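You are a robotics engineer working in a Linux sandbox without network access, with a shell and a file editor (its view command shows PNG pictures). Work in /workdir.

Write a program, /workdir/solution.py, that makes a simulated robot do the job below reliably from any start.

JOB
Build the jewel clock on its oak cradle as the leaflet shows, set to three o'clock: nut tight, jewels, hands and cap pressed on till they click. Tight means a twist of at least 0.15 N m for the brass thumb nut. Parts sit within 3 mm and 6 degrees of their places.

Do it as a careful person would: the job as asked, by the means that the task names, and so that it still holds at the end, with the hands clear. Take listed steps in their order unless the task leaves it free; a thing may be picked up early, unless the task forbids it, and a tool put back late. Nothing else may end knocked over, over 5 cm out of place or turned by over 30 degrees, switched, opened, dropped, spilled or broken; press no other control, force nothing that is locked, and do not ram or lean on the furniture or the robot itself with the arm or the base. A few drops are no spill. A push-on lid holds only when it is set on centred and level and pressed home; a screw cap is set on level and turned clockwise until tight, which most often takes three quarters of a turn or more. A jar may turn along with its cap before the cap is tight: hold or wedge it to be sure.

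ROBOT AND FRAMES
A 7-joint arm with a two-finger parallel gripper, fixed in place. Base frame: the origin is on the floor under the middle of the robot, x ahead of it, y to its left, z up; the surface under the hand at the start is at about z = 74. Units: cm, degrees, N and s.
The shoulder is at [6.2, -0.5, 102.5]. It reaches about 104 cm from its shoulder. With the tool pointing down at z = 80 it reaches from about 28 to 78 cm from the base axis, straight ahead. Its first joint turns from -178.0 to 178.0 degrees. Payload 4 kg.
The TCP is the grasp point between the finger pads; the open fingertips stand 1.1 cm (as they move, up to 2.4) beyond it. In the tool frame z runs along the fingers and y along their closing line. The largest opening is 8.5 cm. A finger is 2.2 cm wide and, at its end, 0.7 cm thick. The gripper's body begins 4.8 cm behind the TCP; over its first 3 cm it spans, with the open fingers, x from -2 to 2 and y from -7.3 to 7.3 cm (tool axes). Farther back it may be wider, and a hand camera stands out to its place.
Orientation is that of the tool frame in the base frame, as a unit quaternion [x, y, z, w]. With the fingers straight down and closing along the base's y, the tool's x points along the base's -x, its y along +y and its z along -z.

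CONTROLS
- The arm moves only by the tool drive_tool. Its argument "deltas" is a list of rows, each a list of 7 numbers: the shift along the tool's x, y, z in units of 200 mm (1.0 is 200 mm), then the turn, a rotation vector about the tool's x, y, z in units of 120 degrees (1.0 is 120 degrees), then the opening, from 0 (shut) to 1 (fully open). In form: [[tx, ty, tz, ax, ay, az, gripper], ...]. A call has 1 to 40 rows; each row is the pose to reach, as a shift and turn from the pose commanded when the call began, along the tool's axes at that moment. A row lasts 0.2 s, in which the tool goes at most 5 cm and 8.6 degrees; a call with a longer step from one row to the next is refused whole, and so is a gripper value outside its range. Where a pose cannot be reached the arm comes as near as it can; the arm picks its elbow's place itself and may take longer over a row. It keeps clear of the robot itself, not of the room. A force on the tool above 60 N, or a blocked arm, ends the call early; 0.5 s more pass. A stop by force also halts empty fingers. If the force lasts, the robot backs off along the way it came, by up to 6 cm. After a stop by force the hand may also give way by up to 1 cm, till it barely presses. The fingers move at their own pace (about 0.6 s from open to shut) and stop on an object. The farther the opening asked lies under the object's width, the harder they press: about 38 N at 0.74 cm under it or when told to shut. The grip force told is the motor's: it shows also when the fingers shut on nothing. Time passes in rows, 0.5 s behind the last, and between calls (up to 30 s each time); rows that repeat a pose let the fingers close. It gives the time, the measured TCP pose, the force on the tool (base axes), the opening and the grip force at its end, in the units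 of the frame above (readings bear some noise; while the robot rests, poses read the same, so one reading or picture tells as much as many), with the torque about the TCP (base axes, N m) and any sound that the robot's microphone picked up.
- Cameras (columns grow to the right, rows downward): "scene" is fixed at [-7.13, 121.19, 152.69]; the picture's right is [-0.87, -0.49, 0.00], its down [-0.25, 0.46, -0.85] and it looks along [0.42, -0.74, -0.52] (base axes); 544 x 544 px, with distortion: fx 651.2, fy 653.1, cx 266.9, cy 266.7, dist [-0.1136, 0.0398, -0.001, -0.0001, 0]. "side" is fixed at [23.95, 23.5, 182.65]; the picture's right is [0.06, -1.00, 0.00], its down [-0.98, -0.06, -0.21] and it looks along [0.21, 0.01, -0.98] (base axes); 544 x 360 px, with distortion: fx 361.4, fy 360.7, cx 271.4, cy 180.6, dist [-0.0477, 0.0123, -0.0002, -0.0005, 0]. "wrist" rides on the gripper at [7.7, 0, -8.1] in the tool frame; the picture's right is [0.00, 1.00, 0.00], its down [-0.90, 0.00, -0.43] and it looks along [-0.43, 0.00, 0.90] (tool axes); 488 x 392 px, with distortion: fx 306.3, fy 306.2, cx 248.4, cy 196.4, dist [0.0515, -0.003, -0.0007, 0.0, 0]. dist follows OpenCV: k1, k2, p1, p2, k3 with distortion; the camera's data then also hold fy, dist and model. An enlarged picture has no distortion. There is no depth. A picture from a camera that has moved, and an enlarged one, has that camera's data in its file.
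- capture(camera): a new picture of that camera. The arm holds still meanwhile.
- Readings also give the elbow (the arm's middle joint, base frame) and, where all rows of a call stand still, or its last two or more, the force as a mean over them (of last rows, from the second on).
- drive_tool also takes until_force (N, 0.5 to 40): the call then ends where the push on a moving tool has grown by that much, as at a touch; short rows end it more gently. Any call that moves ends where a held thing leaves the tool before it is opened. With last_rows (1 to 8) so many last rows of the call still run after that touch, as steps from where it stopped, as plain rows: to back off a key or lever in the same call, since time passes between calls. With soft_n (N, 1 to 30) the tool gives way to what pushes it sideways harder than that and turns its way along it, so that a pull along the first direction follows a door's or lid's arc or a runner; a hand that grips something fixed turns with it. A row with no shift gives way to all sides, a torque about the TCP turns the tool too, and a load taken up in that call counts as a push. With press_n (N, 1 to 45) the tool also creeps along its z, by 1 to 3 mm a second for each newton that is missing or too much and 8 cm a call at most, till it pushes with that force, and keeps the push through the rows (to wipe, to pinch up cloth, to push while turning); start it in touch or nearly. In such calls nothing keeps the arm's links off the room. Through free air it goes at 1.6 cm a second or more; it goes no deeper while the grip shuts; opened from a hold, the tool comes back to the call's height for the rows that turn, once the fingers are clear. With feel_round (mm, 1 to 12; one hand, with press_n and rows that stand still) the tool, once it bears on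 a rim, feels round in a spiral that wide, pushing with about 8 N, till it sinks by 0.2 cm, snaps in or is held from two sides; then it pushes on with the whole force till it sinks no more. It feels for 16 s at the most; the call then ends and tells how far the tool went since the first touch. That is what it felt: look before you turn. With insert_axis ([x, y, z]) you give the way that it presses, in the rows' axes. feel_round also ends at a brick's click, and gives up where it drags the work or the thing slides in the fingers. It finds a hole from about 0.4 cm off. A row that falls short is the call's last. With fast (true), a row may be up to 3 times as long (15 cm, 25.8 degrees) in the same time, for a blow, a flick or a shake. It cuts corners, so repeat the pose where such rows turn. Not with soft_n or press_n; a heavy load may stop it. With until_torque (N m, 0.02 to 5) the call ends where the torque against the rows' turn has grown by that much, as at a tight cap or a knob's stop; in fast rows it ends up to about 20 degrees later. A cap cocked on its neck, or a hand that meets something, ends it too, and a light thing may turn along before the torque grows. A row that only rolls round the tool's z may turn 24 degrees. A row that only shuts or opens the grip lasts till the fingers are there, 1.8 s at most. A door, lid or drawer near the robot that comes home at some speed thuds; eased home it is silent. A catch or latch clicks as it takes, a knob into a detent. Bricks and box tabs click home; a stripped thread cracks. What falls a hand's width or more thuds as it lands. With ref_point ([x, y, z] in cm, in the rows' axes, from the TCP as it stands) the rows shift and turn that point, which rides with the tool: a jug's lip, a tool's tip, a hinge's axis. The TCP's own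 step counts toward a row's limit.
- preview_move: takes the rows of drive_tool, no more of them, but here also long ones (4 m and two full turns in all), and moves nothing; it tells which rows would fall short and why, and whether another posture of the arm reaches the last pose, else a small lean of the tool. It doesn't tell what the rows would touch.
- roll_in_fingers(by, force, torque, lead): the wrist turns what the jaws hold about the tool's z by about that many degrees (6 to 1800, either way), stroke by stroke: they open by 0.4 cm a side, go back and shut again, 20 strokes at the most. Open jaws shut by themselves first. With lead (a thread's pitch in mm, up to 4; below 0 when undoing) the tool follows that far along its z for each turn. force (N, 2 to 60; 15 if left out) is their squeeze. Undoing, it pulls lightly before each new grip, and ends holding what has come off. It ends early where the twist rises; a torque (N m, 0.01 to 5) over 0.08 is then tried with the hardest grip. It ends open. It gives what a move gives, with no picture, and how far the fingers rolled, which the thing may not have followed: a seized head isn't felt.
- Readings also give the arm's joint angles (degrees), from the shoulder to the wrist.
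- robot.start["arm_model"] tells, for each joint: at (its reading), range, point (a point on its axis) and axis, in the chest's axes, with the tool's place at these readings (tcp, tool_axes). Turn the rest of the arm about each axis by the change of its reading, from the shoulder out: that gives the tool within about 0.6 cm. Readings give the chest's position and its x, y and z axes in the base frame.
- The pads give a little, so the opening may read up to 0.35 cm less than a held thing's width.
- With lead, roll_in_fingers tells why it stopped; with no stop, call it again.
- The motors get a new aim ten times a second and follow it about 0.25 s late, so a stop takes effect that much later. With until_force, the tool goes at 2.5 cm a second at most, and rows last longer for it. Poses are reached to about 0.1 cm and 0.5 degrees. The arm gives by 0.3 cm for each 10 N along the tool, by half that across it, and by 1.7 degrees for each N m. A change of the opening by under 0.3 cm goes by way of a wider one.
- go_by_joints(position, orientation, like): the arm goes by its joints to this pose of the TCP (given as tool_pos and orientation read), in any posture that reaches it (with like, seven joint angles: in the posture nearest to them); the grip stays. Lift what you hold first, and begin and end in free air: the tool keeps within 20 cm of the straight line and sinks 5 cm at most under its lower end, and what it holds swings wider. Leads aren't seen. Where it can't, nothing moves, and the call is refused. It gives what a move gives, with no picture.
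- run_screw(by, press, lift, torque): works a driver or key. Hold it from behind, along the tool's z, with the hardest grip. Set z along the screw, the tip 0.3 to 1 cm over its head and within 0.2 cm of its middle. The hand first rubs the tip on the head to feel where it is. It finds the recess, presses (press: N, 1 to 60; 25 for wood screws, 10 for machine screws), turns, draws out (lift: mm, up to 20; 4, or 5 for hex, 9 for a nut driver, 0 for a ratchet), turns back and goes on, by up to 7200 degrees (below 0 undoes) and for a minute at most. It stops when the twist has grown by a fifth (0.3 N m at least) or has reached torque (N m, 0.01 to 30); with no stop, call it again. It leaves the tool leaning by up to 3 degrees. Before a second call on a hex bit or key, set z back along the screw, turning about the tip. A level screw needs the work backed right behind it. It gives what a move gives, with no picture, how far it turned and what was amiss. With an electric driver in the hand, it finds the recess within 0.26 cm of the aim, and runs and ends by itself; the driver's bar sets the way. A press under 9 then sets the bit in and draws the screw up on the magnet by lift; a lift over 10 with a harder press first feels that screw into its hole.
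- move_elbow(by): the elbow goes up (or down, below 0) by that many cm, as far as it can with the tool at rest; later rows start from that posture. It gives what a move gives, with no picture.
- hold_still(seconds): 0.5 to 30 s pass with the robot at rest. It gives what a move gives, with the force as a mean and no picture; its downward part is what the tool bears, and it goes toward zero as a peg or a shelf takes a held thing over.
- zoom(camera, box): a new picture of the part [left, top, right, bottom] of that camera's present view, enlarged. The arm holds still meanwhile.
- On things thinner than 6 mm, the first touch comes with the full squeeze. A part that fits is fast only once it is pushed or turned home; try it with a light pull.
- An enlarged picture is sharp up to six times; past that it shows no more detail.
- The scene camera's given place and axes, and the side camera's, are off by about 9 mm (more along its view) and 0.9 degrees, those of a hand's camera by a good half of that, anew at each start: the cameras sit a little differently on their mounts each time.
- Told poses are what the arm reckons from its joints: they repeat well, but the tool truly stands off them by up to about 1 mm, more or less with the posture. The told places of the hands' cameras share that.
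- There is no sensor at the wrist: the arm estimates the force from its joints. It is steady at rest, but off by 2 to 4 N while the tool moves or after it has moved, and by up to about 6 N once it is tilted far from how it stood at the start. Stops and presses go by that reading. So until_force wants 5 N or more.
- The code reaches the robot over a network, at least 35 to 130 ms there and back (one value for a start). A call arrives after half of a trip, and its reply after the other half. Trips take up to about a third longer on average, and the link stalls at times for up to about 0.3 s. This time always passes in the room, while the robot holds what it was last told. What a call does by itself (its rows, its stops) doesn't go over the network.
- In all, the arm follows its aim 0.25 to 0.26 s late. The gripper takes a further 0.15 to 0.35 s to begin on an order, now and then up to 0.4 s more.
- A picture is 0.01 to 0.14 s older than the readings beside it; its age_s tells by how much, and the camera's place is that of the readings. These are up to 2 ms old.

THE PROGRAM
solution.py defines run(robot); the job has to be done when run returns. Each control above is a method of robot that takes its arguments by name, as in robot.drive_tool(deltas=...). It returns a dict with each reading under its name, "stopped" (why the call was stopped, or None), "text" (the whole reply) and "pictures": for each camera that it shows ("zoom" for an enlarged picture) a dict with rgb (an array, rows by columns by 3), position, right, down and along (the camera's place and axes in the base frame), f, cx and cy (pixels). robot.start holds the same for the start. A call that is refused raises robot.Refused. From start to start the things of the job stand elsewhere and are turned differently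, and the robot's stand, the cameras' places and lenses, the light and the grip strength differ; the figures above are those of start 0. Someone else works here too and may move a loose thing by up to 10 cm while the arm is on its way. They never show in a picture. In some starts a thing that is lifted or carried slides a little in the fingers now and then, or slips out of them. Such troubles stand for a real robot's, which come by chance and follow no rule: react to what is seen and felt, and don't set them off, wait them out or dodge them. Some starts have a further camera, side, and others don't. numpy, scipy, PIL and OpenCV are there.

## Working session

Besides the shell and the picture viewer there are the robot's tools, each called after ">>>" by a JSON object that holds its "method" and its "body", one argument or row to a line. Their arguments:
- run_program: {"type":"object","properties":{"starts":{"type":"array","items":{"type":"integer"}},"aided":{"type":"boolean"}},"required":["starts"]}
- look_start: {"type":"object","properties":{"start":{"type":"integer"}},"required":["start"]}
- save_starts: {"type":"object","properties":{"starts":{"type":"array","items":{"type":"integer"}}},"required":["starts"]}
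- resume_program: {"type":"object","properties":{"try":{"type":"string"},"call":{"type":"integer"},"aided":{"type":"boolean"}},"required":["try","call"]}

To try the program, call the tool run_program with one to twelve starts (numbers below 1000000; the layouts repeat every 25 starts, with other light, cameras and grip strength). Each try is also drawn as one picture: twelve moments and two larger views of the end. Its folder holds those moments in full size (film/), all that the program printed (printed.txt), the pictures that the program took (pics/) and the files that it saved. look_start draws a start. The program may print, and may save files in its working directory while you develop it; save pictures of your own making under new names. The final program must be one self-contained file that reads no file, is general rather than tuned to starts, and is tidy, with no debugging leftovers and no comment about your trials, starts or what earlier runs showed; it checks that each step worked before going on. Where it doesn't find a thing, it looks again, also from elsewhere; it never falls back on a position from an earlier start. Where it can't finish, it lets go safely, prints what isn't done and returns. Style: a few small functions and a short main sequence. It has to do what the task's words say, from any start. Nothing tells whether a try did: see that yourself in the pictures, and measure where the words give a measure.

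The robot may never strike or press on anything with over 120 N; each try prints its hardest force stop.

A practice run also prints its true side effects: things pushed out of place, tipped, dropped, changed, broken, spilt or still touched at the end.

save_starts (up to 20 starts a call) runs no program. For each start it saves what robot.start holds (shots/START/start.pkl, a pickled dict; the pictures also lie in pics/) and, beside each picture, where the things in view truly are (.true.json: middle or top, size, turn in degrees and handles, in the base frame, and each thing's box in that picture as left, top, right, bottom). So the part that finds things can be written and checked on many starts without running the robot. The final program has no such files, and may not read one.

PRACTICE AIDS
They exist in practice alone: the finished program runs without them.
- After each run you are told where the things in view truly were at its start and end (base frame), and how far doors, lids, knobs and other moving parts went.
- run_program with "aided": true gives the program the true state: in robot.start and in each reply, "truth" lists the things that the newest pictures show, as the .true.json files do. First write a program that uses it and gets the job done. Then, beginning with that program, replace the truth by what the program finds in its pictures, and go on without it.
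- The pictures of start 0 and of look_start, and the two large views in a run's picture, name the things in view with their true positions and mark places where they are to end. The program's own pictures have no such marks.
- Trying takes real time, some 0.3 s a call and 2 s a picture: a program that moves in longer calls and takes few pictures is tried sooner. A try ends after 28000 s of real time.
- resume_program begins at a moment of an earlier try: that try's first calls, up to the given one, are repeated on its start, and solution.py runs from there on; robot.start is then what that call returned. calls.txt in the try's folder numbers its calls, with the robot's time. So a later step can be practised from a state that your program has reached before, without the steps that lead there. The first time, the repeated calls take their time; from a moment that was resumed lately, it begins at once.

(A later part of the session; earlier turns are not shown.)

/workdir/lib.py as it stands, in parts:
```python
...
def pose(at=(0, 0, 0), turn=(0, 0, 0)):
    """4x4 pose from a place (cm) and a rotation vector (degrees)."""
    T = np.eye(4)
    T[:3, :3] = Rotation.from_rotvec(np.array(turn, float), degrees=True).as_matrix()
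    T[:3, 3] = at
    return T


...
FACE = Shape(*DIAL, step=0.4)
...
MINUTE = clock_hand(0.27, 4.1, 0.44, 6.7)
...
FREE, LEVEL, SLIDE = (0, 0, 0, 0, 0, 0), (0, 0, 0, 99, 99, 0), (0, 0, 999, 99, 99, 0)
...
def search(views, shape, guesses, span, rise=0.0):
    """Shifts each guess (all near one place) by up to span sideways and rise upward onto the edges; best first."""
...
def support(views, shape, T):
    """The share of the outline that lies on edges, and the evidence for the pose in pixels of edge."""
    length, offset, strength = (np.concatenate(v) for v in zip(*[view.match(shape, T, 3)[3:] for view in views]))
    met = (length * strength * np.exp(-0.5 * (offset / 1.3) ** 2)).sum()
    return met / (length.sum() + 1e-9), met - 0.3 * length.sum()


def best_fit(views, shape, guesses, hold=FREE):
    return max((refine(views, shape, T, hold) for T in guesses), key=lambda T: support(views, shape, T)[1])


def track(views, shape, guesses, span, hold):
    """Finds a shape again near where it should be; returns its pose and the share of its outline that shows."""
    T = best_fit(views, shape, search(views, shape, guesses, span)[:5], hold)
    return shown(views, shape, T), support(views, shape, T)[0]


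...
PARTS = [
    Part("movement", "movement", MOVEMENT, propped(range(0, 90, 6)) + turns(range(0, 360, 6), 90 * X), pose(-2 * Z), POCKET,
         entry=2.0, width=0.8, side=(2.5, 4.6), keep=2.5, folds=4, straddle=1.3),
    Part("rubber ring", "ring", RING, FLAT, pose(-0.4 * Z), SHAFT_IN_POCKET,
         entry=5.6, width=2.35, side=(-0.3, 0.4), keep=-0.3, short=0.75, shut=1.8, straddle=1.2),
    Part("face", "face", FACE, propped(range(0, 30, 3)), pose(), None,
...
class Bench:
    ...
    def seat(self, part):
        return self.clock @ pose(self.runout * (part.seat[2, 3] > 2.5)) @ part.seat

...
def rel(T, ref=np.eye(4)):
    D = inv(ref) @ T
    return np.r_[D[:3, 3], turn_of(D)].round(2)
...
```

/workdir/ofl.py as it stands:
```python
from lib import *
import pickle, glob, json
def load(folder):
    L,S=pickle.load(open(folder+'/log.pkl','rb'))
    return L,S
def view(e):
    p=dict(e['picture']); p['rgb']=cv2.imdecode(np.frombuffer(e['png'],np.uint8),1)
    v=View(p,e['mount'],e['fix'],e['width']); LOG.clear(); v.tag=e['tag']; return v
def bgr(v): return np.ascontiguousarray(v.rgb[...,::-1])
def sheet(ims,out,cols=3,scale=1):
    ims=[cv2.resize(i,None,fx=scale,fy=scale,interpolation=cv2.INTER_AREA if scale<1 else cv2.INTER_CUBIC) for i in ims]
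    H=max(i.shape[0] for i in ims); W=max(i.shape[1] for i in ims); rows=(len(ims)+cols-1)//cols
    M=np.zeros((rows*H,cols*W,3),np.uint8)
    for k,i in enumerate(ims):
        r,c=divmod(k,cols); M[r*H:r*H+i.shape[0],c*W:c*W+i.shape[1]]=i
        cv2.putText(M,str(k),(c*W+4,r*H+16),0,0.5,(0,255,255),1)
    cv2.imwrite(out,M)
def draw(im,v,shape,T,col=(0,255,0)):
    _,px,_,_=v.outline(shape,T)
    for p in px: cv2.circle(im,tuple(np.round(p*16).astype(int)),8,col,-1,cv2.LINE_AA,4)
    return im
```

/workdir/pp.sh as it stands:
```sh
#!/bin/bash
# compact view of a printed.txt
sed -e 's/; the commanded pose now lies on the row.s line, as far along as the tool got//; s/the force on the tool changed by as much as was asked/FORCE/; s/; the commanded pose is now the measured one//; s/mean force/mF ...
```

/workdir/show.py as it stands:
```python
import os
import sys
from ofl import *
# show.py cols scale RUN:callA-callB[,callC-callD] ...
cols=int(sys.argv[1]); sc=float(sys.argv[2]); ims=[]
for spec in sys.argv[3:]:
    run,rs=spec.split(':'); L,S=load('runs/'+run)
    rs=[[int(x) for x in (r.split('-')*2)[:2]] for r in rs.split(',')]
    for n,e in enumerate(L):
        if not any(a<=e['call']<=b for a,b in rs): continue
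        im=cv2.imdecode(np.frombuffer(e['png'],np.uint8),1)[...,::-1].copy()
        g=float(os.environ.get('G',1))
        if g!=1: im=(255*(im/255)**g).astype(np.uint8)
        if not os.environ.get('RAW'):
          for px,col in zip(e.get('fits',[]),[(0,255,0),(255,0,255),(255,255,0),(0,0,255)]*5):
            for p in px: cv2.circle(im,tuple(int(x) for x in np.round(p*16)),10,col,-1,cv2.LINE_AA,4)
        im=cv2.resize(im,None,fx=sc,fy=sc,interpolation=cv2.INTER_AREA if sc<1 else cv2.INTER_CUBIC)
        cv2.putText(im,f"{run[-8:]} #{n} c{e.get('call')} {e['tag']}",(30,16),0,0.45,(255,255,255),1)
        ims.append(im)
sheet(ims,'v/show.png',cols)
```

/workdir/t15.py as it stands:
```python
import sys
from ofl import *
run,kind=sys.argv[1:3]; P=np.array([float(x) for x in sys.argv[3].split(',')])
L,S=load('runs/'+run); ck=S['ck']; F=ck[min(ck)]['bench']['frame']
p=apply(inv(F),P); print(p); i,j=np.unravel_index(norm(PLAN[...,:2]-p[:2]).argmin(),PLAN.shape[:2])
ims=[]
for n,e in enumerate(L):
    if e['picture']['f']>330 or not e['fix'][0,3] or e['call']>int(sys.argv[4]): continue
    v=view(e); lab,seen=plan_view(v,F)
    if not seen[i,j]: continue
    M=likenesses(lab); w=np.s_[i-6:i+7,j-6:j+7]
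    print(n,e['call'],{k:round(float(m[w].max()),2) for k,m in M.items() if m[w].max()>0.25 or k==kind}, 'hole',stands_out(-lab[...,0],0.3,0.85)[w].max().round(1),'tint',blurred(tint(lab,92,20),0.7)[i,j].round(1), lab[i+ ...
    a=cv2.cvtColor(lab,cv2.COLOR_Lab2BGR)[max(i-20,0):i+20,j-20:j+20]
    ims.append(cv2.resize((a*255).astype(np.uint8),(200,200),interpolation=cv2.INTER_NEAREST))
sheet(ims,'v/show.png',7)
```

View /workdir/v/show.png

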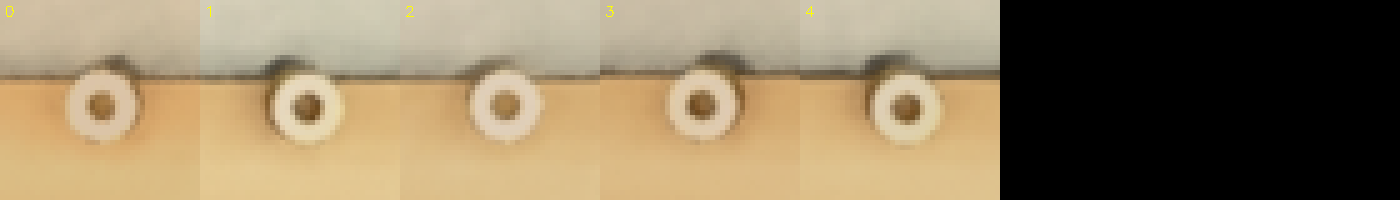

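```bash
cd /workdir && ./pp.sh 018_start4 'stroke|let go' 150 | sed -n '/next purple jewel at 11/,/next hour/p' | cut -c1-130; ./pp.sh 018_start1 'stroke|let go' 150 | sed -n '/next yellow jewel at 8/,/493. TROUBLE/p';  ./pp.sh 018_start1 'stroke|let go' 150 | sed -n '/slipped.*$/,/next green jewel at 9/p' | tail -22; grep "^\[.*recognise yellow" runs/018_start1/trace.txt | cut -c1-130
```

```text
[410] == next purple jewel at 11 674.0 J3 4.8
[414] recognise purple jewel at 11 True 0.6 [-17.13 -34.12 -3.5 -0.75 -1.07 3.33]
[419] recognise purple jewel at 11 True 0.54 [-17.14 -34.11 -3.45 -0.2 -0.36 1.1]
[439] recognise purple jewel at 11 True 0.41 [6.28 3.5 1.04 -176.85 -1.52 1.76]
[444] recognise purple jewel at 11 True 0.38 [6.23 3.55 -0.41 -0.86 0.88 2.43]
[451] recognise purple jewel at 11 True 0.52 [4.42 1.09 0.83 102.03 45.27 -103.33]
[456] recognise purple jewel at 11 True 0.49 [4.29 0.94 0.83 101.53 41.99 -99.75]
[463] recognise purple jewel at 11 True 0.53 [3.6 0.87 1.58 30.11 87.47 -41.72]
[468] recognise purple jewel at 11 True 0.46 [3.72 0.58 1.04 -179.72 1.06 -0.66]
[475] recognise purple jewel at 11 True 0.47 [2.58 -2.97 1.8 -178.62 -10.92 -2.65]
[480] recognise purple jewel at 11 True 0.48 [1.98 -3.33 0.51 -33.73 85.28 36.05]
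[487] recognise purple jewel at 11 True 0.52 [2.63 3. 1.9 177.91 2. -0.06]
[492] recognise purple jewel at 11 True 0.49 [2.11 2.95 -0.55 -0.62 -0.84 0.6]
[499] recognise purple jewel at 11 True 0.52 [-1.17 -3.47 1.4 178.6 0.5 -2.76]
[504] recognise purple jewel at 11 True 0.45 [-1.6 -3.52 1.22 -179.16 0.21 -0.26]
[524] recognise purple jewel at 11 True 0.44 [6.19 3.51 -0.54 -0.99 2.76 0.77]
[529] recognise purple jewel at 11 True 0.38 [6.26 3.58 0.95 177.61 0.76 -0.12]
[536] recognise purple jewel at 11 True 0.48 [3.72 0.84 2.25 39.87 87.05 -31.04]
[541] recognise purple jewel at 11 True 0.48 [3.97 -0.18 0.24 -0.06 -0.85 -1.47]
[548] recognise purple jewel at 11 True 0.54 [1.43 3.98 0.59 36. 85.61 -34.38]
[553] recognise purple jewel at 11 True 0.49 [2.29 2.82 1.07 -179.45 -0.64 1.51]
[560] recognise purple jewel at 11 True 0.48 [2.4 -2.93 0.03 1.15 0.38 6.11]
[565] recognise purple jewel at 11 True 0.47 [2.69 -2.8 0.7 101.31 38.28 -98.08]
[572] recognise purple jewel at 11 True 0.51 [-1.64 3.51 0.86 6.43 89.53 6.64]
[577] recognise purple jewel at 11 True 0.43 [-1.43 3.33 1.41 -179.13 6.77 2.05]
[584] recognise purple jewel at 11 True 0.5 [-0.72 -3.53 0.86 123.96 -3.28 -125.61]
[589] recognise purple jewel at 11 True 0.48 [-1.87 -3.54 0.82 2.05 88.82 1.51]
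[605] TROUBLE purple jewel at 11 it is nowhere to be seen
[617] recognise purple jewel at 11 True 0.81 [-17.16 -34.1 -3.53 0.28 0.2 2.25]
[617] hold 1.44 0.22 [np.float64(357.5408150542984), 0] -0.0 33.87
[619] above 0.71 [0.03 -0.01 0 0. 0 0] [-0.01 0 0. -0.16 -0.07 -0.02]
[622] grip 1.99 29.3
[626] in hand 0.73 [-0.09 0.08 0.05 -0.48 -0.25 0.47] 1.99
[626] mark 0.66 [0. -0.04 0 0 0 -0.07]
[628] in F [-0.6, -2.5, 4.4] Tz 0.08 w 1.99 heard: snap
[628] gap -0.06 [-0.1 -0.07]
[631] == next hour hand 1061.0 J3 20.8
[410] == next yellow jewel at 8 723.7 J3 -1.7
[427] recognise yellow jewel at 8 True 0.53 [-3.4 6.18 0.95 -179.44 2.67 -0.18]
[432] recognise yellow jewel at 8 True 0.5 [-3.39 6.18 0.96 -179.3 3.77 -0.38]
[439] recognise yellow jewel at 8 True 0.25 [3.08 -0.97 0.39 -66.43 71.87 73.36]
[446] recognise yellow jewel at 8 True 0.78 [7.3 0 0.72 0.48 -0.47 -0.07]
[446] hold none
[446] hold 4.24 1.57 [np.float64(372.80440842128314), 55] 55.0 16.15
[448] above 0.75 [0.01 -0.07 0 0. 0 0] [0.02 0.01 0.01 -0.05 0.08 -0.12]
[451] grip 1.96 30.8
[452] spot 2.77 55.0 [-4.3 -15.9 -0.16]
[456] down F [0.2, -2.7, 2.5] Tz 0.48 w 1.96 
[459] == turned yellow jewel at 8 815.7 J3 1.0
[463] recognise yellow jewel at 8 True 0.76 [-3.85 -15.92 -2.53 0.18 0.13 -3.63]
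[463] hold 1.34 0.02 [np.float64(348.38707316777766), 0] -0.0 3.37
[465] above 0.72 [0.01 -0.02 0 0. 0 0.] [0.02 -0.01 0.01 -0.03 -0.1 0.03]
[468] grip 2.0 30.6
[472] in hand 0.69 [0.02 0 -0.07 -0.01 -0.36 -4.4] 2.0
[472] mark 0.78 [-0.02 -0.04 0 0 0 -0.04]
[474] in F [0.7, 1.5, 2.5] Tz 0.07 w 2.0 stopped in row 7: FORCE
[474] gap 0.01 [-0.02 0.01]
[475] push 12 F [0.8, 1.6, 2.4] Tz 0.02 w 2.0 stopped in row 8: FORCE
[475] gap 0.01 [-0.02 0.01]
[476] push 18 F [-1.1, -2.5, 15.9] Tz -0.05 w 2.0 
[476] gap -0.03 [0 0.03]
[480] in hand 0.7 [0.05 0.01 -0.04 -0.18 -0.37 1.54] 2.0
[480] mark 0.78 [0.05 0.07 0 0 0 -0.18]
[482] in F [-1.1, -0.7, 1.2] Tz -0.02 w 2.0 stopped in row 7: FORCE
[482] gap 0.05 [0.04 -0.06]
[483] push 12 F [0.1, -0.3, 0.4] Tz -0.07 w 2.0 stopped in row 8: FORCE
[483] gap 0.04 [0.03 -0.04]
[484] push 18 F [-3.5, -3.5, 14.8] Tz -0.07 w 2.0 
[484] gap -0.0 [0.05 -0.02]
[488] in hand 0.71 [0 -0.01 0 0.14 -0.03 -0.21] 2.0
[488] mark 0.79 [0.03 -0.04 0 0. 0 -0.04]
[490] in F [0.0, 0.1, 2.2] Tz 0.05 w 2.0 stopped in row 7: FORCE
[490] gap 0.02 [-0.03 -0.02]
[491] push 12 F [-0.1, 0.1, 4.3] Tz 0.04 w 2.0 stopped in row 8: FORCE
[491] gap 0.02 [-0.03 -0.01]
[492] push 18 F [-3.3, -3.7, 16.3] Tz 0.02 w 2.0 
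[492] gap -0.02 [0. 0]
[493] TROUBLE yellow jewel at 8 it does not go on
[871] review yellow jewel at 8 0.77 [-0.03 0.02 0.08 0.38]
[871] review orange jewel at 7 0.81 [-0.06 0.01 0.07 -1.14]
[871] review red jewel at 6 0.82 [-0.07 0 0.07 -0.66]
[871] review purple jewel at 5 0.83 [-0.06 -0.03 0.06 1.04]
[871] review blue jewel at 4 0.77 [-0.04 -0.04 0.05 -0.55]
[871] review green jewel at 3 0.74 [0 -0.04 0.07 -0.65]
[871] review yellow jewel at 2 0.71 [0. -0.03 0.06 -0.52]
[871] review orange jewel at 1 0.8 [0.01 -0.04 0.03 1.71]
[871] review red jewel at 12 0.43 [0.01 0 -0.36 0.82]
[874] == next red jewel at 12 1438.0 J3 -7.3
[878] seated red jewel at 12 0.41 [0.05 -0.02 -0.86 0.11 0.5 -1.82]
[882] recognise red jewel at 12 True 0.48 [7.68 -0.05 0.97 179.75 0.18 -6.77]
[887] recognise red jewel at 12 True 0.42 [7.67 -0.03 0.95 179.33 -0.53 -5.71]
[894] recognise red jewel at 12 True 0.86 [-7.07 14.58 -2.54 0.14 0.43 2.57]
[894] hold 1.34 0.0 [np.float64(372.7723285975048), 0] -0.0 -0.51
[896] above 0.74 [-0.04 -0.03 0 0 0 0] [-0.02 0.01 -0.01 0.04 0.02 -0.08]
[899] grip 1.96 31.1
[903] in hand 0.74 [0.07 -0.01 -0.12 0.15 -0.4 -1.86] 1.96
[903] mark 0.63 [0.01 0.03 0 0 0 -0.02]
[905] in F [0.1, 0.0, 0.5] Tz 0.08 w 1.96 heard: snap|stopped in row 7: FORCE
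[905] gap 0.08 [-0.05 -0.04]
[907] == next green jewel at 9 1490.7 J3 -18.6
[282] recognise yellow jewel at 2 True 0.8 [ -0.29 -21.11  -2.55   0.3    0.41  -1.35]
[427] recognise yellow jewel at 8 True 0.53 [  -3.4     6.18    0.95 -179.44    2.67   -0.18]
[432] recognise yellow jewel at 8 True 0.5 [  -3.39    6.18    0.96 -179.3     3.77   -0.38]
[439] recognise yellow jewel at 8 True 0.25 [  3.08  -0.97   0.39 -66.43  71.87  73.36]
[446] recognise yellow jewel at 8 True 0.78 [ 7.3  -0.    0.72  0.48 -0.47 -0.07]
[463] recognise yellow jewel at 8 True 0.76 [ -3.85 -15.92  -2.53   0.18   0.13  -3.63]
[505] recognise yellow jewel at 8 True 0.85 [-8.05 16.04 -2.55  0.17  0.33 -2.06]
[548] recognise yellow jewel at 8 True 0.71 [-7.99 16.06 -2.54  0.16  0.15  0.5 ]
[590] recognise yellow jewel at 8 True 0.84 [-8.05 15.98 -2.58  0.11  0.28  0.49]
[633] recognise yellow jewel at 8 True 0.79 [-7.97 16.01 -2.53  0.15 -0.07  4.53]
[676] recognise yellow jewel at 8 True 0.8 [-8.   15.97 -2.54  0.14  0.26  3.76]
[719] recognise yellow jewel at 8 True 0.73 [-8.   15.93 -2.52  0.05  0.22  5.32]
[761] recognise yellow jewel at 8 True 0.82 [-7.92 16.   -2.53  0.04  0.22 -5.49]
[803] recognise yellow jewel at 8 True 0.8 [-7.99 16.   -2.58  0.04  0.42 -5.21]
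[842] recognise yellow jewel at 8 True 0.57 [  -2.85    6.36    1.08 -179.8     1.79    0.01]
[847] recognise yellow jewel at 8 True 0.5 [ -2.89   6.37   0.98 179.72   0.58  -0.21]
[854] recognise yellow jewel at 8 True 0.88 [-13.3    5.59  -2.52   0.14   0.37   4.02]
```

```bash
cd /workdir && python3 t15.py 018_start1 yellow 32.6,32.7,75.7 440; cp v/show.png v/a.png; ./pp.sh 018_start6 'stroke|let go' 170 | sed -n '/next hour/,/711. TROUBLE/p' | grep -v "^....[0-9]. hub"; G=0.75 python3 show.py 5 0.62 018_start4:411-419 018_start6:574-658; python3 - <<'E'
import cv2,numpy as np
a=cv2.imread('v/a.png'); b=cv2.imread('v/show.png')[:243*5]; W=max(a.shape[1],b.shape[1])
cv2.imwrite('v/show.png',np.vstack([np.pad(x,((0,0),(0,W-x.shape[1]),(0,0))) for x in (a,b)]))
E
```

```text
[-13.42   5.51  -1.84]
11 27 {'yellow': 0.21, 'nut': 0.62} hole 15.5 tint 34.8 [96. -7. 17.]
102 419 {'yellow': 0.68, 'nut': 0.7, 'hand': 0.29} hole 17.6 tint 48.0 [89. -6. 62.]
109 435 {'yellow': 0.23, 'nut': 0.36} hole 8.9 tint 32.7 [85. -4. 32.]
[534] == next hour hand 920.5 J3 8.3
[538] hub 0.85 [0.52 0.37]
[538] recognise hour hand False 0.9 [9.9 -12.9 -2.62 -0.33 -0.2 -153.61]
[545] hub 0.71 [0.58 0.28]
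[545] recognise hour hand True 0.83 [3.03 -40.9 -3.56 1.14 1.01 -117.51]
[545] hold 0.76 1.14 [np.float64(27.049977268594688), 0] -0.0 -76.95
[547] above 0.81 [-0.02 -0.02 0 0 0 -0.02] [0.01 0.04 0.03 -0.21 -0.11 0.06]
[550] grip 1.47 22.9
[554] in hand 0.64 [0.07 -0.01 -0.09 -2.19 5.01 -4.74] 1.47
[554] mark 0.67 [-0.02 -0.04 0 0 0. -0.03]
[556] in F [0.9, -1.0, 2.7] Tz 0.1 w 1.47 heard: snap|stopped in row 16: FORCE
[556] gap 0.14 [0.12 -0.01]
[562] seated hour hand 0.76 [0 0.01 0.03 0.24 0.29 -0.97]
[562] runout [-0.06 0.07 0]
[562] == next minute hand 969.0 J3 -1.3
[566] hub 0.32 [1.04 0.91]
[566] recognise minute hand False 0.32 [0.26 -41.02 -1.16 -68.76 64.13 75.38]
[573] hub 0.86 [0.51 0.36]
[573] recognise minute hand True 0.92 [9.92 -12.91 -2.62 1.28 -4.96 -153.75]
[573] hold 0.56 0.92 [np.float64(168.5507682344982), 0] 0.0 -0.86
[575] above 0.85 [0.01 0 0 0 0. -0.14] [-0.01 0 -0.01 0.03 -0.02 0.03]
[578] grip 1.57 22.5
[582] in hand 0.59 [-0.06 -0.02 -0.01 0.16 -1.04 -0.98] 1.57
[582] mark 0.72 [-0.06 -0.03 0 0 0 -0.06]
[584] in F [-0.2, -1.6, 5.2] Tz -0.05 w 1.52 heard: snap
[584] gap -0.02 [0.16 0.04]
[593] seated minute hand 0.38 [0.21 0.3 -0.81 0.05 -0.16 0.85]
[595] tamp minute hand 8 F [-1.7, -1.7, 5.2] Tz -0.03 w 0.4 
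[595] top 0.03
[596] tamp minute hand 13 F [-1.8, -1.5, 9.0] Tz -0.05 w 0.4 
[596] top 0.03
[597] tamp minute hand 18 F [-3.6, -2.5, 12.8] Tz -0.06 w 0.4 
[597] top 0.03
[602] seated minute hand 0.39 [0.18 0.3 -0.81 0.06 -0.16 0.83]
[602] TROUBLE minute hand it is not on its seat
[610] clock 0.74 [-0.04 0.02 0 0 0 -0.47]
[614] seated minute hand 0.4 [0.19 0.3 -0.81 0.06 -0.16 1.06]
[618] hub 0.73 [0.7 0.77]
[618] recognise minute hand False 0.73 [0.55 3.56 0.95 1.04 5.05 -0.25]
[625] hub 0.7 [0.78 0.91]
[625] recognise minute hand False 0.7 [-0.05 3.65 0.2 13.82 23.77 -73.35]
[632] hub 0.71 [0.91 1.05]
[632] recognise minute hand False 0.71 [1.43 2.83 0.26 -26.64 12.92 133.15]
[639] hub 0.66 [0.91 0.92]
[639] recognise minute hand False 0.66 [1.15 4.02 1.86 20.76 26.68 -87.99]
[646] hub 0.74 [0.84 0.65]
[646] recognise minute hand True 0.64 [3.94 2.24 2.45 1.06 -3.44 164.87]
[653] hub 0.67 [0.75 1.15 0.56 0.8]
[653] recognise minute hand True 0.62 [2.92 2.77 1.51 0.29 10.07 -174.35]
[653] hold 0.85 1.63 [np.float64(55.67097272781639), 5] -0.73 -150.66
[656] above 0.53 [0.56 0.34 0.04 0 -0.01 0.07] [0.03 0.01 0 0 -0.11 -0.04]
[658] TROUBLE minute hand the fingers met something
[666] clock 0.74 [0 0.04 0 0 0 -0.47]
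[670] seated minute hand 0.39 [0.22 0.3 -0.8 0.05 -0.18 1.09]
[674] hub 0.7 [0.75 0.92]
[674] recognise minute hand False 0.7 [1.62 3.1 0.66 -35.67 10.32 161.54]
[681] hub 0.72 [0.96 0.96]
[681] recognise minute hand False 0.72 [2.36 2.67 0.22 36.08 3.95 -162.01]
[688] hub 0.69 [0.98 1.]
[688] recognise minute hand False 0.69 [3.28 2.61 1.39 -39.5 3.24 162.24]
[695] hub 0.66 [0.74 1.13]
[695] recognise minute hand False 0.66 [3.58 2.32 1.75 32.05 19.55 -88.03]
[706] hub 0.58 [0.53 0.47]
[706] recognise minute hand True 0.55 [7.15 -0.22 1.71 27.95 40.29 141.67]
[711] hub 0.49 [0.54 0.48 0.53 0.56]
[711] recognise minute hand True 0.51 [7.04 -0.01 2.05 -31.05 168. -1.08]
[711] hold none
[711] hold none
[711] TROUBLE minute hand the fingers cannot get at it
```

View /workdir/v/show.png

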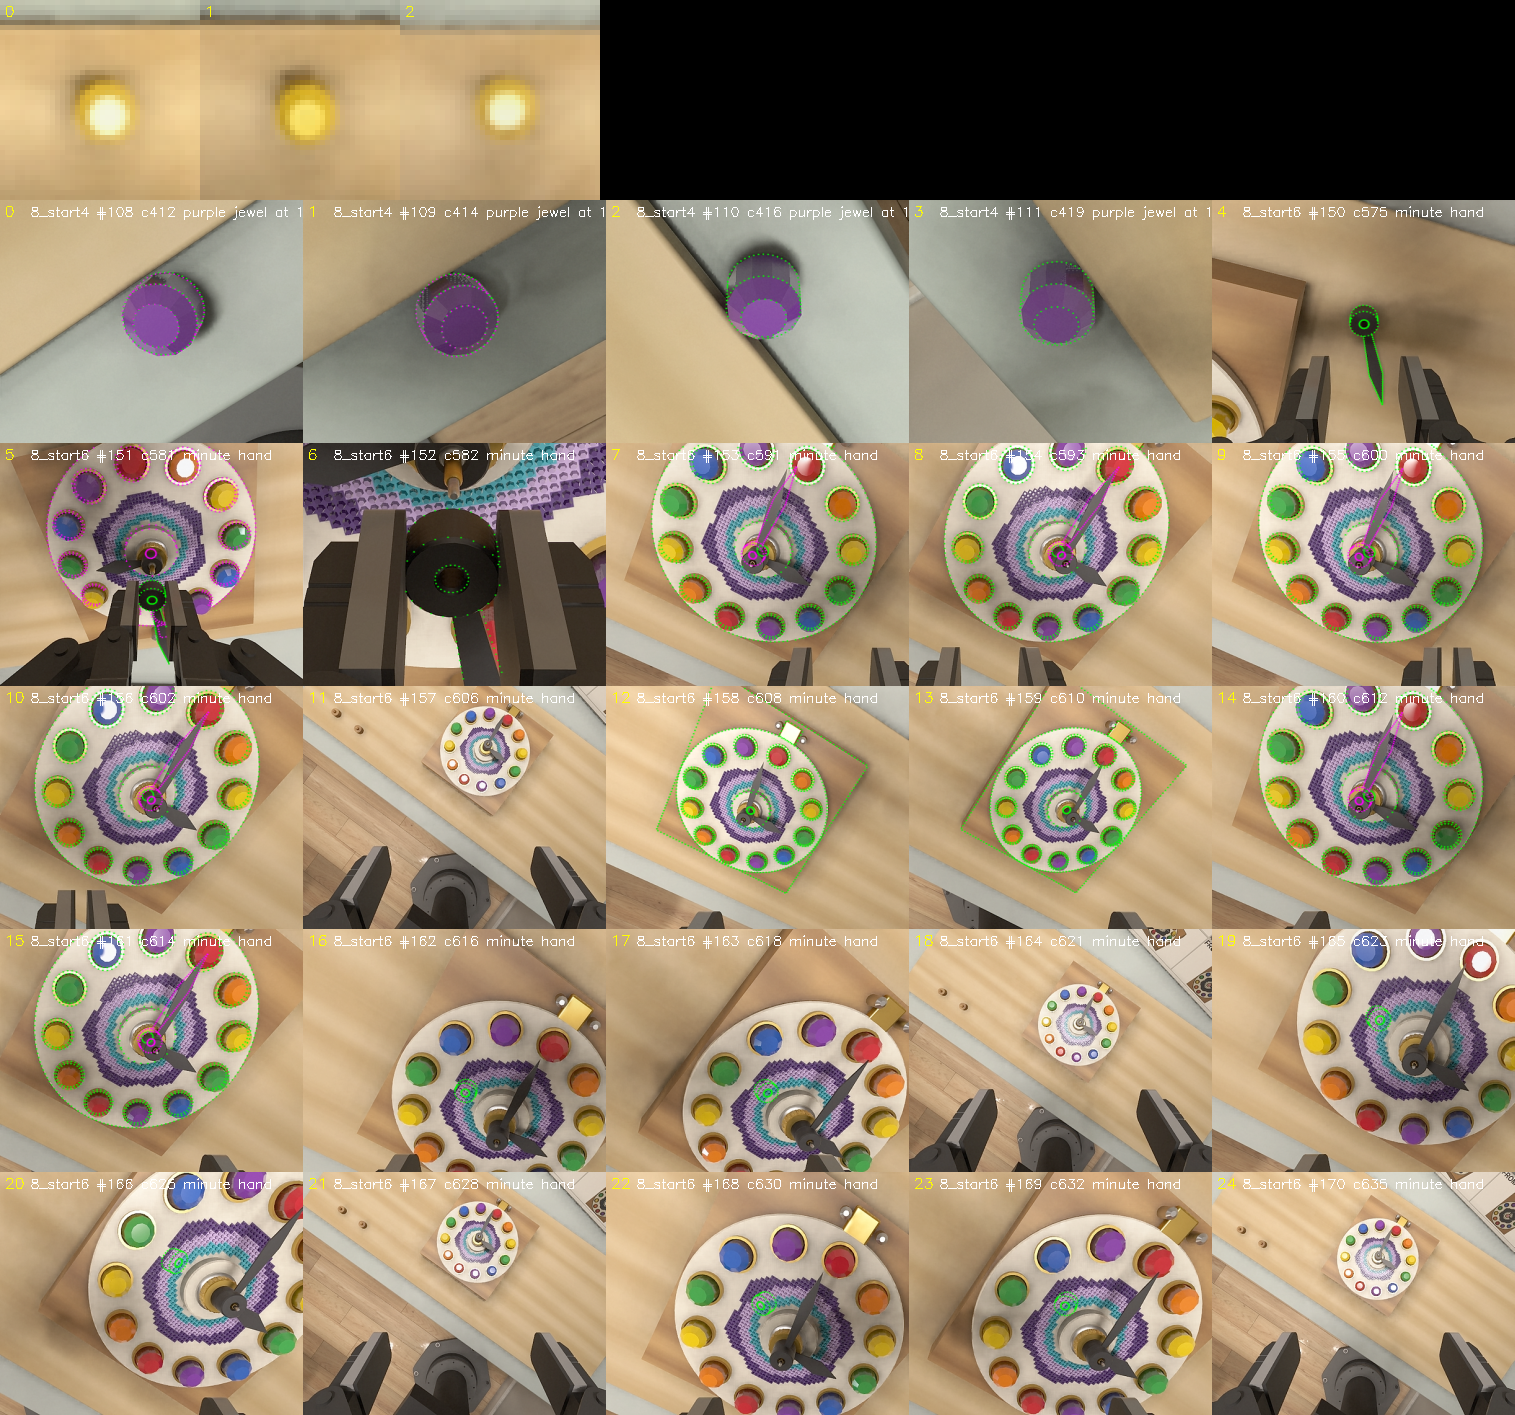

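```bash
cd /workdir && cat > t16.py <<'E'
from ofl import *
L,S=load('runs/018_start6'); ck=S['ck']; C=ck[562]['bench']['clock']
vs=[view(e) for e in L[153:155]]
C=track(vs,FACE,[C],0.5,SLIDE)[0]; seat=C@PARTS[-2].seat
T=best_fit(vs,MINUTE,search(vs,MINUTE,[seat@pose(turn=a*Z) for a in range(-12,13,2)],0.4,1.0)[:5],(0,0,0,2,2,0))
print(support(vs,MINUTE,T),rel(T,seat))
ims=[draw(bgr(v),v,MINUTE,T) for v in vs]
for n in (151,152):
    e=L[n]; v=view(e); im=(255*(bgr(v)/255)**0.6).astype(np.uint8)
    for p in e['fits'][0]: cv2.circle(im,tuple(int(x) for x in np.round(p*16)),8,(0,255,0),-1,cv2.LINE_AA,4)
    ims.append(im)
ims[2]=cv2.resize(ims[2][196:,122:366],None,fx=2,fy=2,interpolation=cv2.INTER_CUBIC)
sheet(ims,'v/show.png',2,1.3)
E
python3 t16.py; for s in 1 3 4 5 7 8; do grep -E "hold|in hand|seated|review" runs/018_start$s/trace.txt | grep -B2 -E "seated (hour|minute)" | cut -c1-130; done | grep -v "^--"
```

```text
(np.float64(0.8004743055281894), np.float64(462.0318487728323)) [-0.07  0.06  0.02  0.04 -0.07  6.96]
[991] hold 0.66 1.13 [np.float64(325.2449254122606), 0] 12.8 7.26
[1000] in hand 0.62 [-0.1  -0.01 -0.02  0.52 -0.75 -0.01] 1.56
[1009] seated hour hand 0.73 [ 0.02 -0.03  0.1   0.18  0.07 -0.52]
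[1027] hold 1.05 0.82 [np.float64(353.42374314716824), 10] 10.0 1.96
[1036] in hand 0.64 [-0.    0.   -0.06 -0.24 -1.34 -0.17] 1.6
[1044] seated minute hand 0.81 [-0.02  0.01  0.09 -0.05 -0.11 -0.17]
[493] hold 0.56 0.9 [np.float64(33.26759969217866), 0] -0.0 52.91
[502] in hand 0.61 [-0.14 -0.06  0.1  -0.78 -1.37 -0.03] 1.55
[511] seated hour hand 0.73 [ 0.01 -0.    0.04  0.22  0.38  0.39]
[515] hold 0.76 0.86 [np.float64(66.72003120323903), 0] 4.05 -72.86
[524] in hand 0.65 [-0.08 -0.03  0.16 -1.54 -5.86  0.36] 1.47
[533] seated minute hand 0.78 [-0.02 -0.01 -0.01  0.02 -0.04  0.26]
[647] hold 0.56 1.17 [np.float64(165.23174399047483), 0] 0.0 -108.46
[659] in hand 0.58 [ 0.04  0.08  0.1   0.25 -0.94 -0.6 ] 1.51
[668] seated hour hand 0.76 [ 0.02 -0.02 -0.03  0.28  0.26 -0.16]
[738] hold 0.56 1.09 [np.float64(-9.29155606585995), 0] -0.0 145.75
[749] in hand 0.58 [ 0.05  0.08  0.06 -0.18 -1.49 -0.24] 1.55
[762] seated minute hand 0.83 [-0.01  0.01 -0.03 -0.1  -0.   -0.25]
[519] hold 0.56 0.54 [np.float64(379.1119575910634), 0] 0.0 1.77
[528] in hand 0.65 [-0.01  0.04 -0.05 -0.99  4.3  -0.57] 1.52
[537] seated hour hand 0.75 [ 0.    0.    0.07  0.24  0.33 -1.58]
[541] hold 0.56 1.17 [np.float64(27.420209305923585), 0] 0.0 -157.12
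[551] in hand 0.67 [-0.06  0.06  0.05 -0.3  -1.28 -1.81] 1.52
[559] seated minute hand 0.82 [-0.03 -0.    0.02 -0.06 -0.05  0.19]
[526] hold 0.85 0.49 [np.float64(84.03420582925642), 5] 5.0 11.64
[536] in hand 0.64 [-0.04 -0.03 -0.02 -2.96  1.34 -2.84] 1.6
[545] seated hour hand 0.74 [-0.    0.01  0.08  0.26  0.3  -2.21]
[549] hold 0.56 1.0 [np.float64(251.77727104866128), 0] -0.0 42.49
[558] in hand 0.65 [ 0.01 -0.01 -0.03  0.4  -1.28 -0.43] 1.52
[567] seated minute hand 0.8 [-0.04  0.    0.02 -0.06 -0.15  0.18]
[499] in hand 0.5 [ -0.37  -0.02  -0.3    0.7    9.78 -11.58] 1.6
[502] in hand 0.5 [ 0.07  0.01 -0.08 -0.09  0.87 -0.03] 1.6
[512] seated hour hand 0.49 [ 0.01 -0.02  0.05  0.21  0.   -0.69]
[525] in hand 0.55 [-0.04  0.03 -0.03 -0.06 -1.49 24.5 ] 1.56
[528] in hand 0.59 [ 0.01  0.01 -0.03 -0.08  0.1   2.05] 1.56
[537] seated minute hand 0.49 [-0.    0.01  0.07  0.02 -0.32 -0.88]
```

View /workdir/v/show.png

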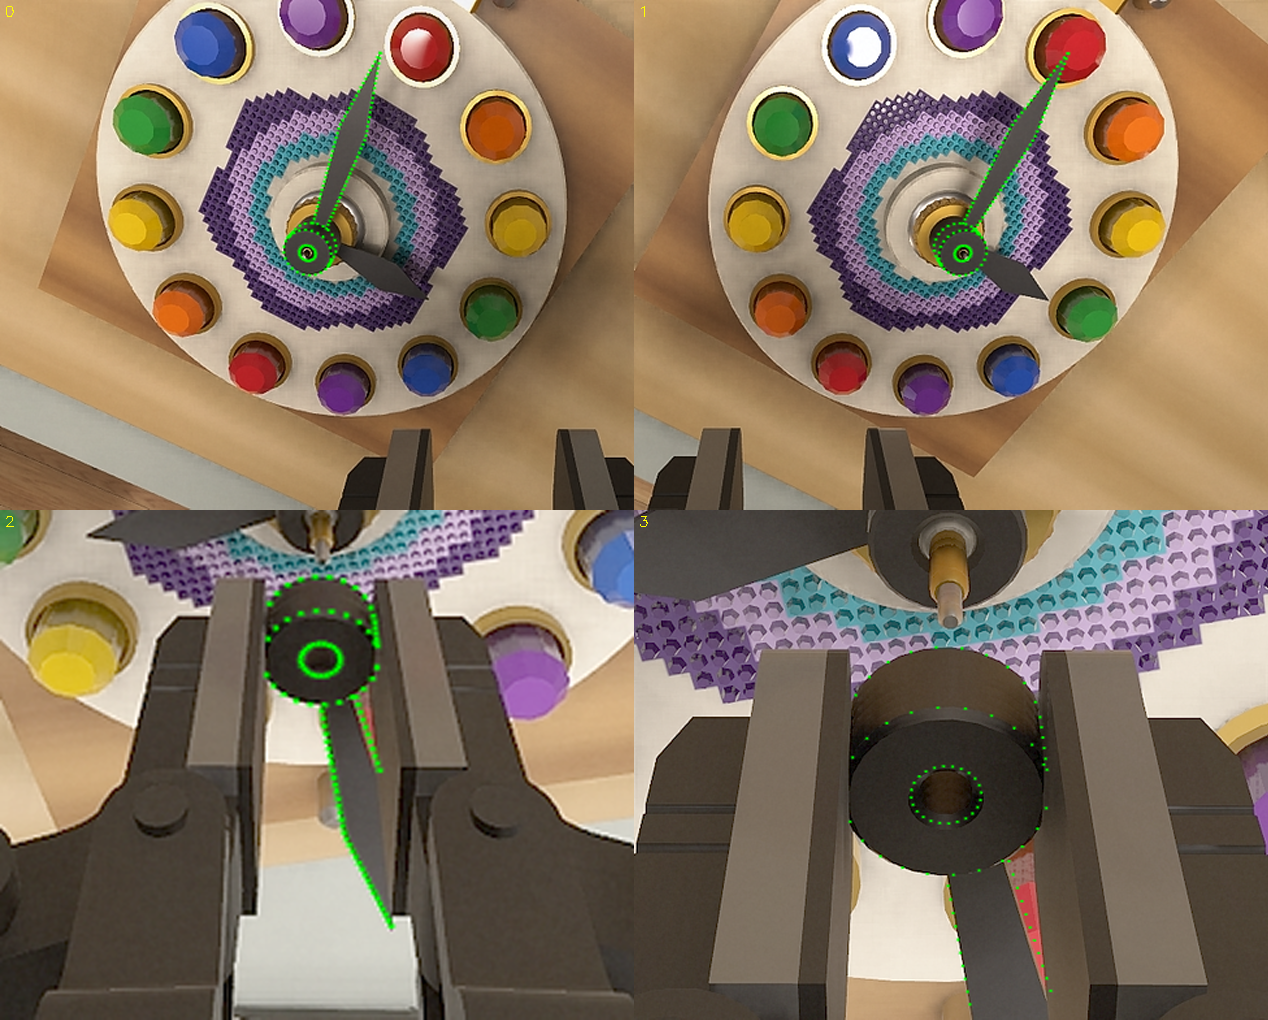

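```bash
cd /workdir && ls && wc -l src/*.py && cat mk.sh && cat ed.py
```

```text
base.py
dev.py
ed.py
geo.py
lib.py
mk.sh
mont.py
ofl.py
old
pics
pp.sh
runs
shots
show.py
solution.py
src
start0
t1.py
t10.py
t11.py
t12.py
t13.py
t14.py
t15.py
t16.py
t2.py
t3.py
t4.py
t5.py
t6.py
t7.py
t8.py
t9.py
v
x0.py
x1.py
x2.py
x3.py
x4.py
x5.py
  118 src/a_geo.py
   50 src/b_models.py
  132 src/c_vision.py
  160 src/d_arm.py
   71 src/e_setup.py
  103 src/f_survey.py
   74 src/g_parts.py
  222 src/h_bench.py
  181 src/i_grasp.py
  204 src/j_fit.py
   99 src/k_main.py
   67 src/z_dev.py
 1481 total
#!/bin/bash
# dev build: all of src + an experiment file; with RUN CALL also the checkpoint to resume from
cat src/[a-y]_*.py src/z_dev.py > lib.py; cp lib.py solution.py
python3 - "$2" "$3" >> solution.py <<'PY'
import sys,pickle,base64
if sys.argv[1]:
    S=pickle.load(open(f'runs/{sys.argv[1]}/log.pkl','rb'))[1]; n=int(sys.argv[2])
    print('BLOB =',repr(base64.b64encode(pickle.dumps((n,S['ck'][n])))))
else: print('BLOB = None')
PY
cat $1 >> solution.py; python3 -c "import ast;ast.parse(open('solution.py').read())"; date
def sub(f,a,b,n=1):
    f='src/'+[x for x in __import__('os').listdir('src') if x.startswith(f)][0]
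    s=open(f).read(); assert s.count(a)>=1,(f,a); assert n==0 or s.count(a)==1,('many',f,a); open(f,'w').write(s.replace(a,b))
def between(f,a,b,new):
    f='src/'+[x for x in __import__('os').listdir('src') if x.startswith(f)][0]
    s=open(f).read(); i=s.index(a); j=s.index(b,i+1) if b else len(s); open(f,'w').write(s[:i]+new+s[j:])
```

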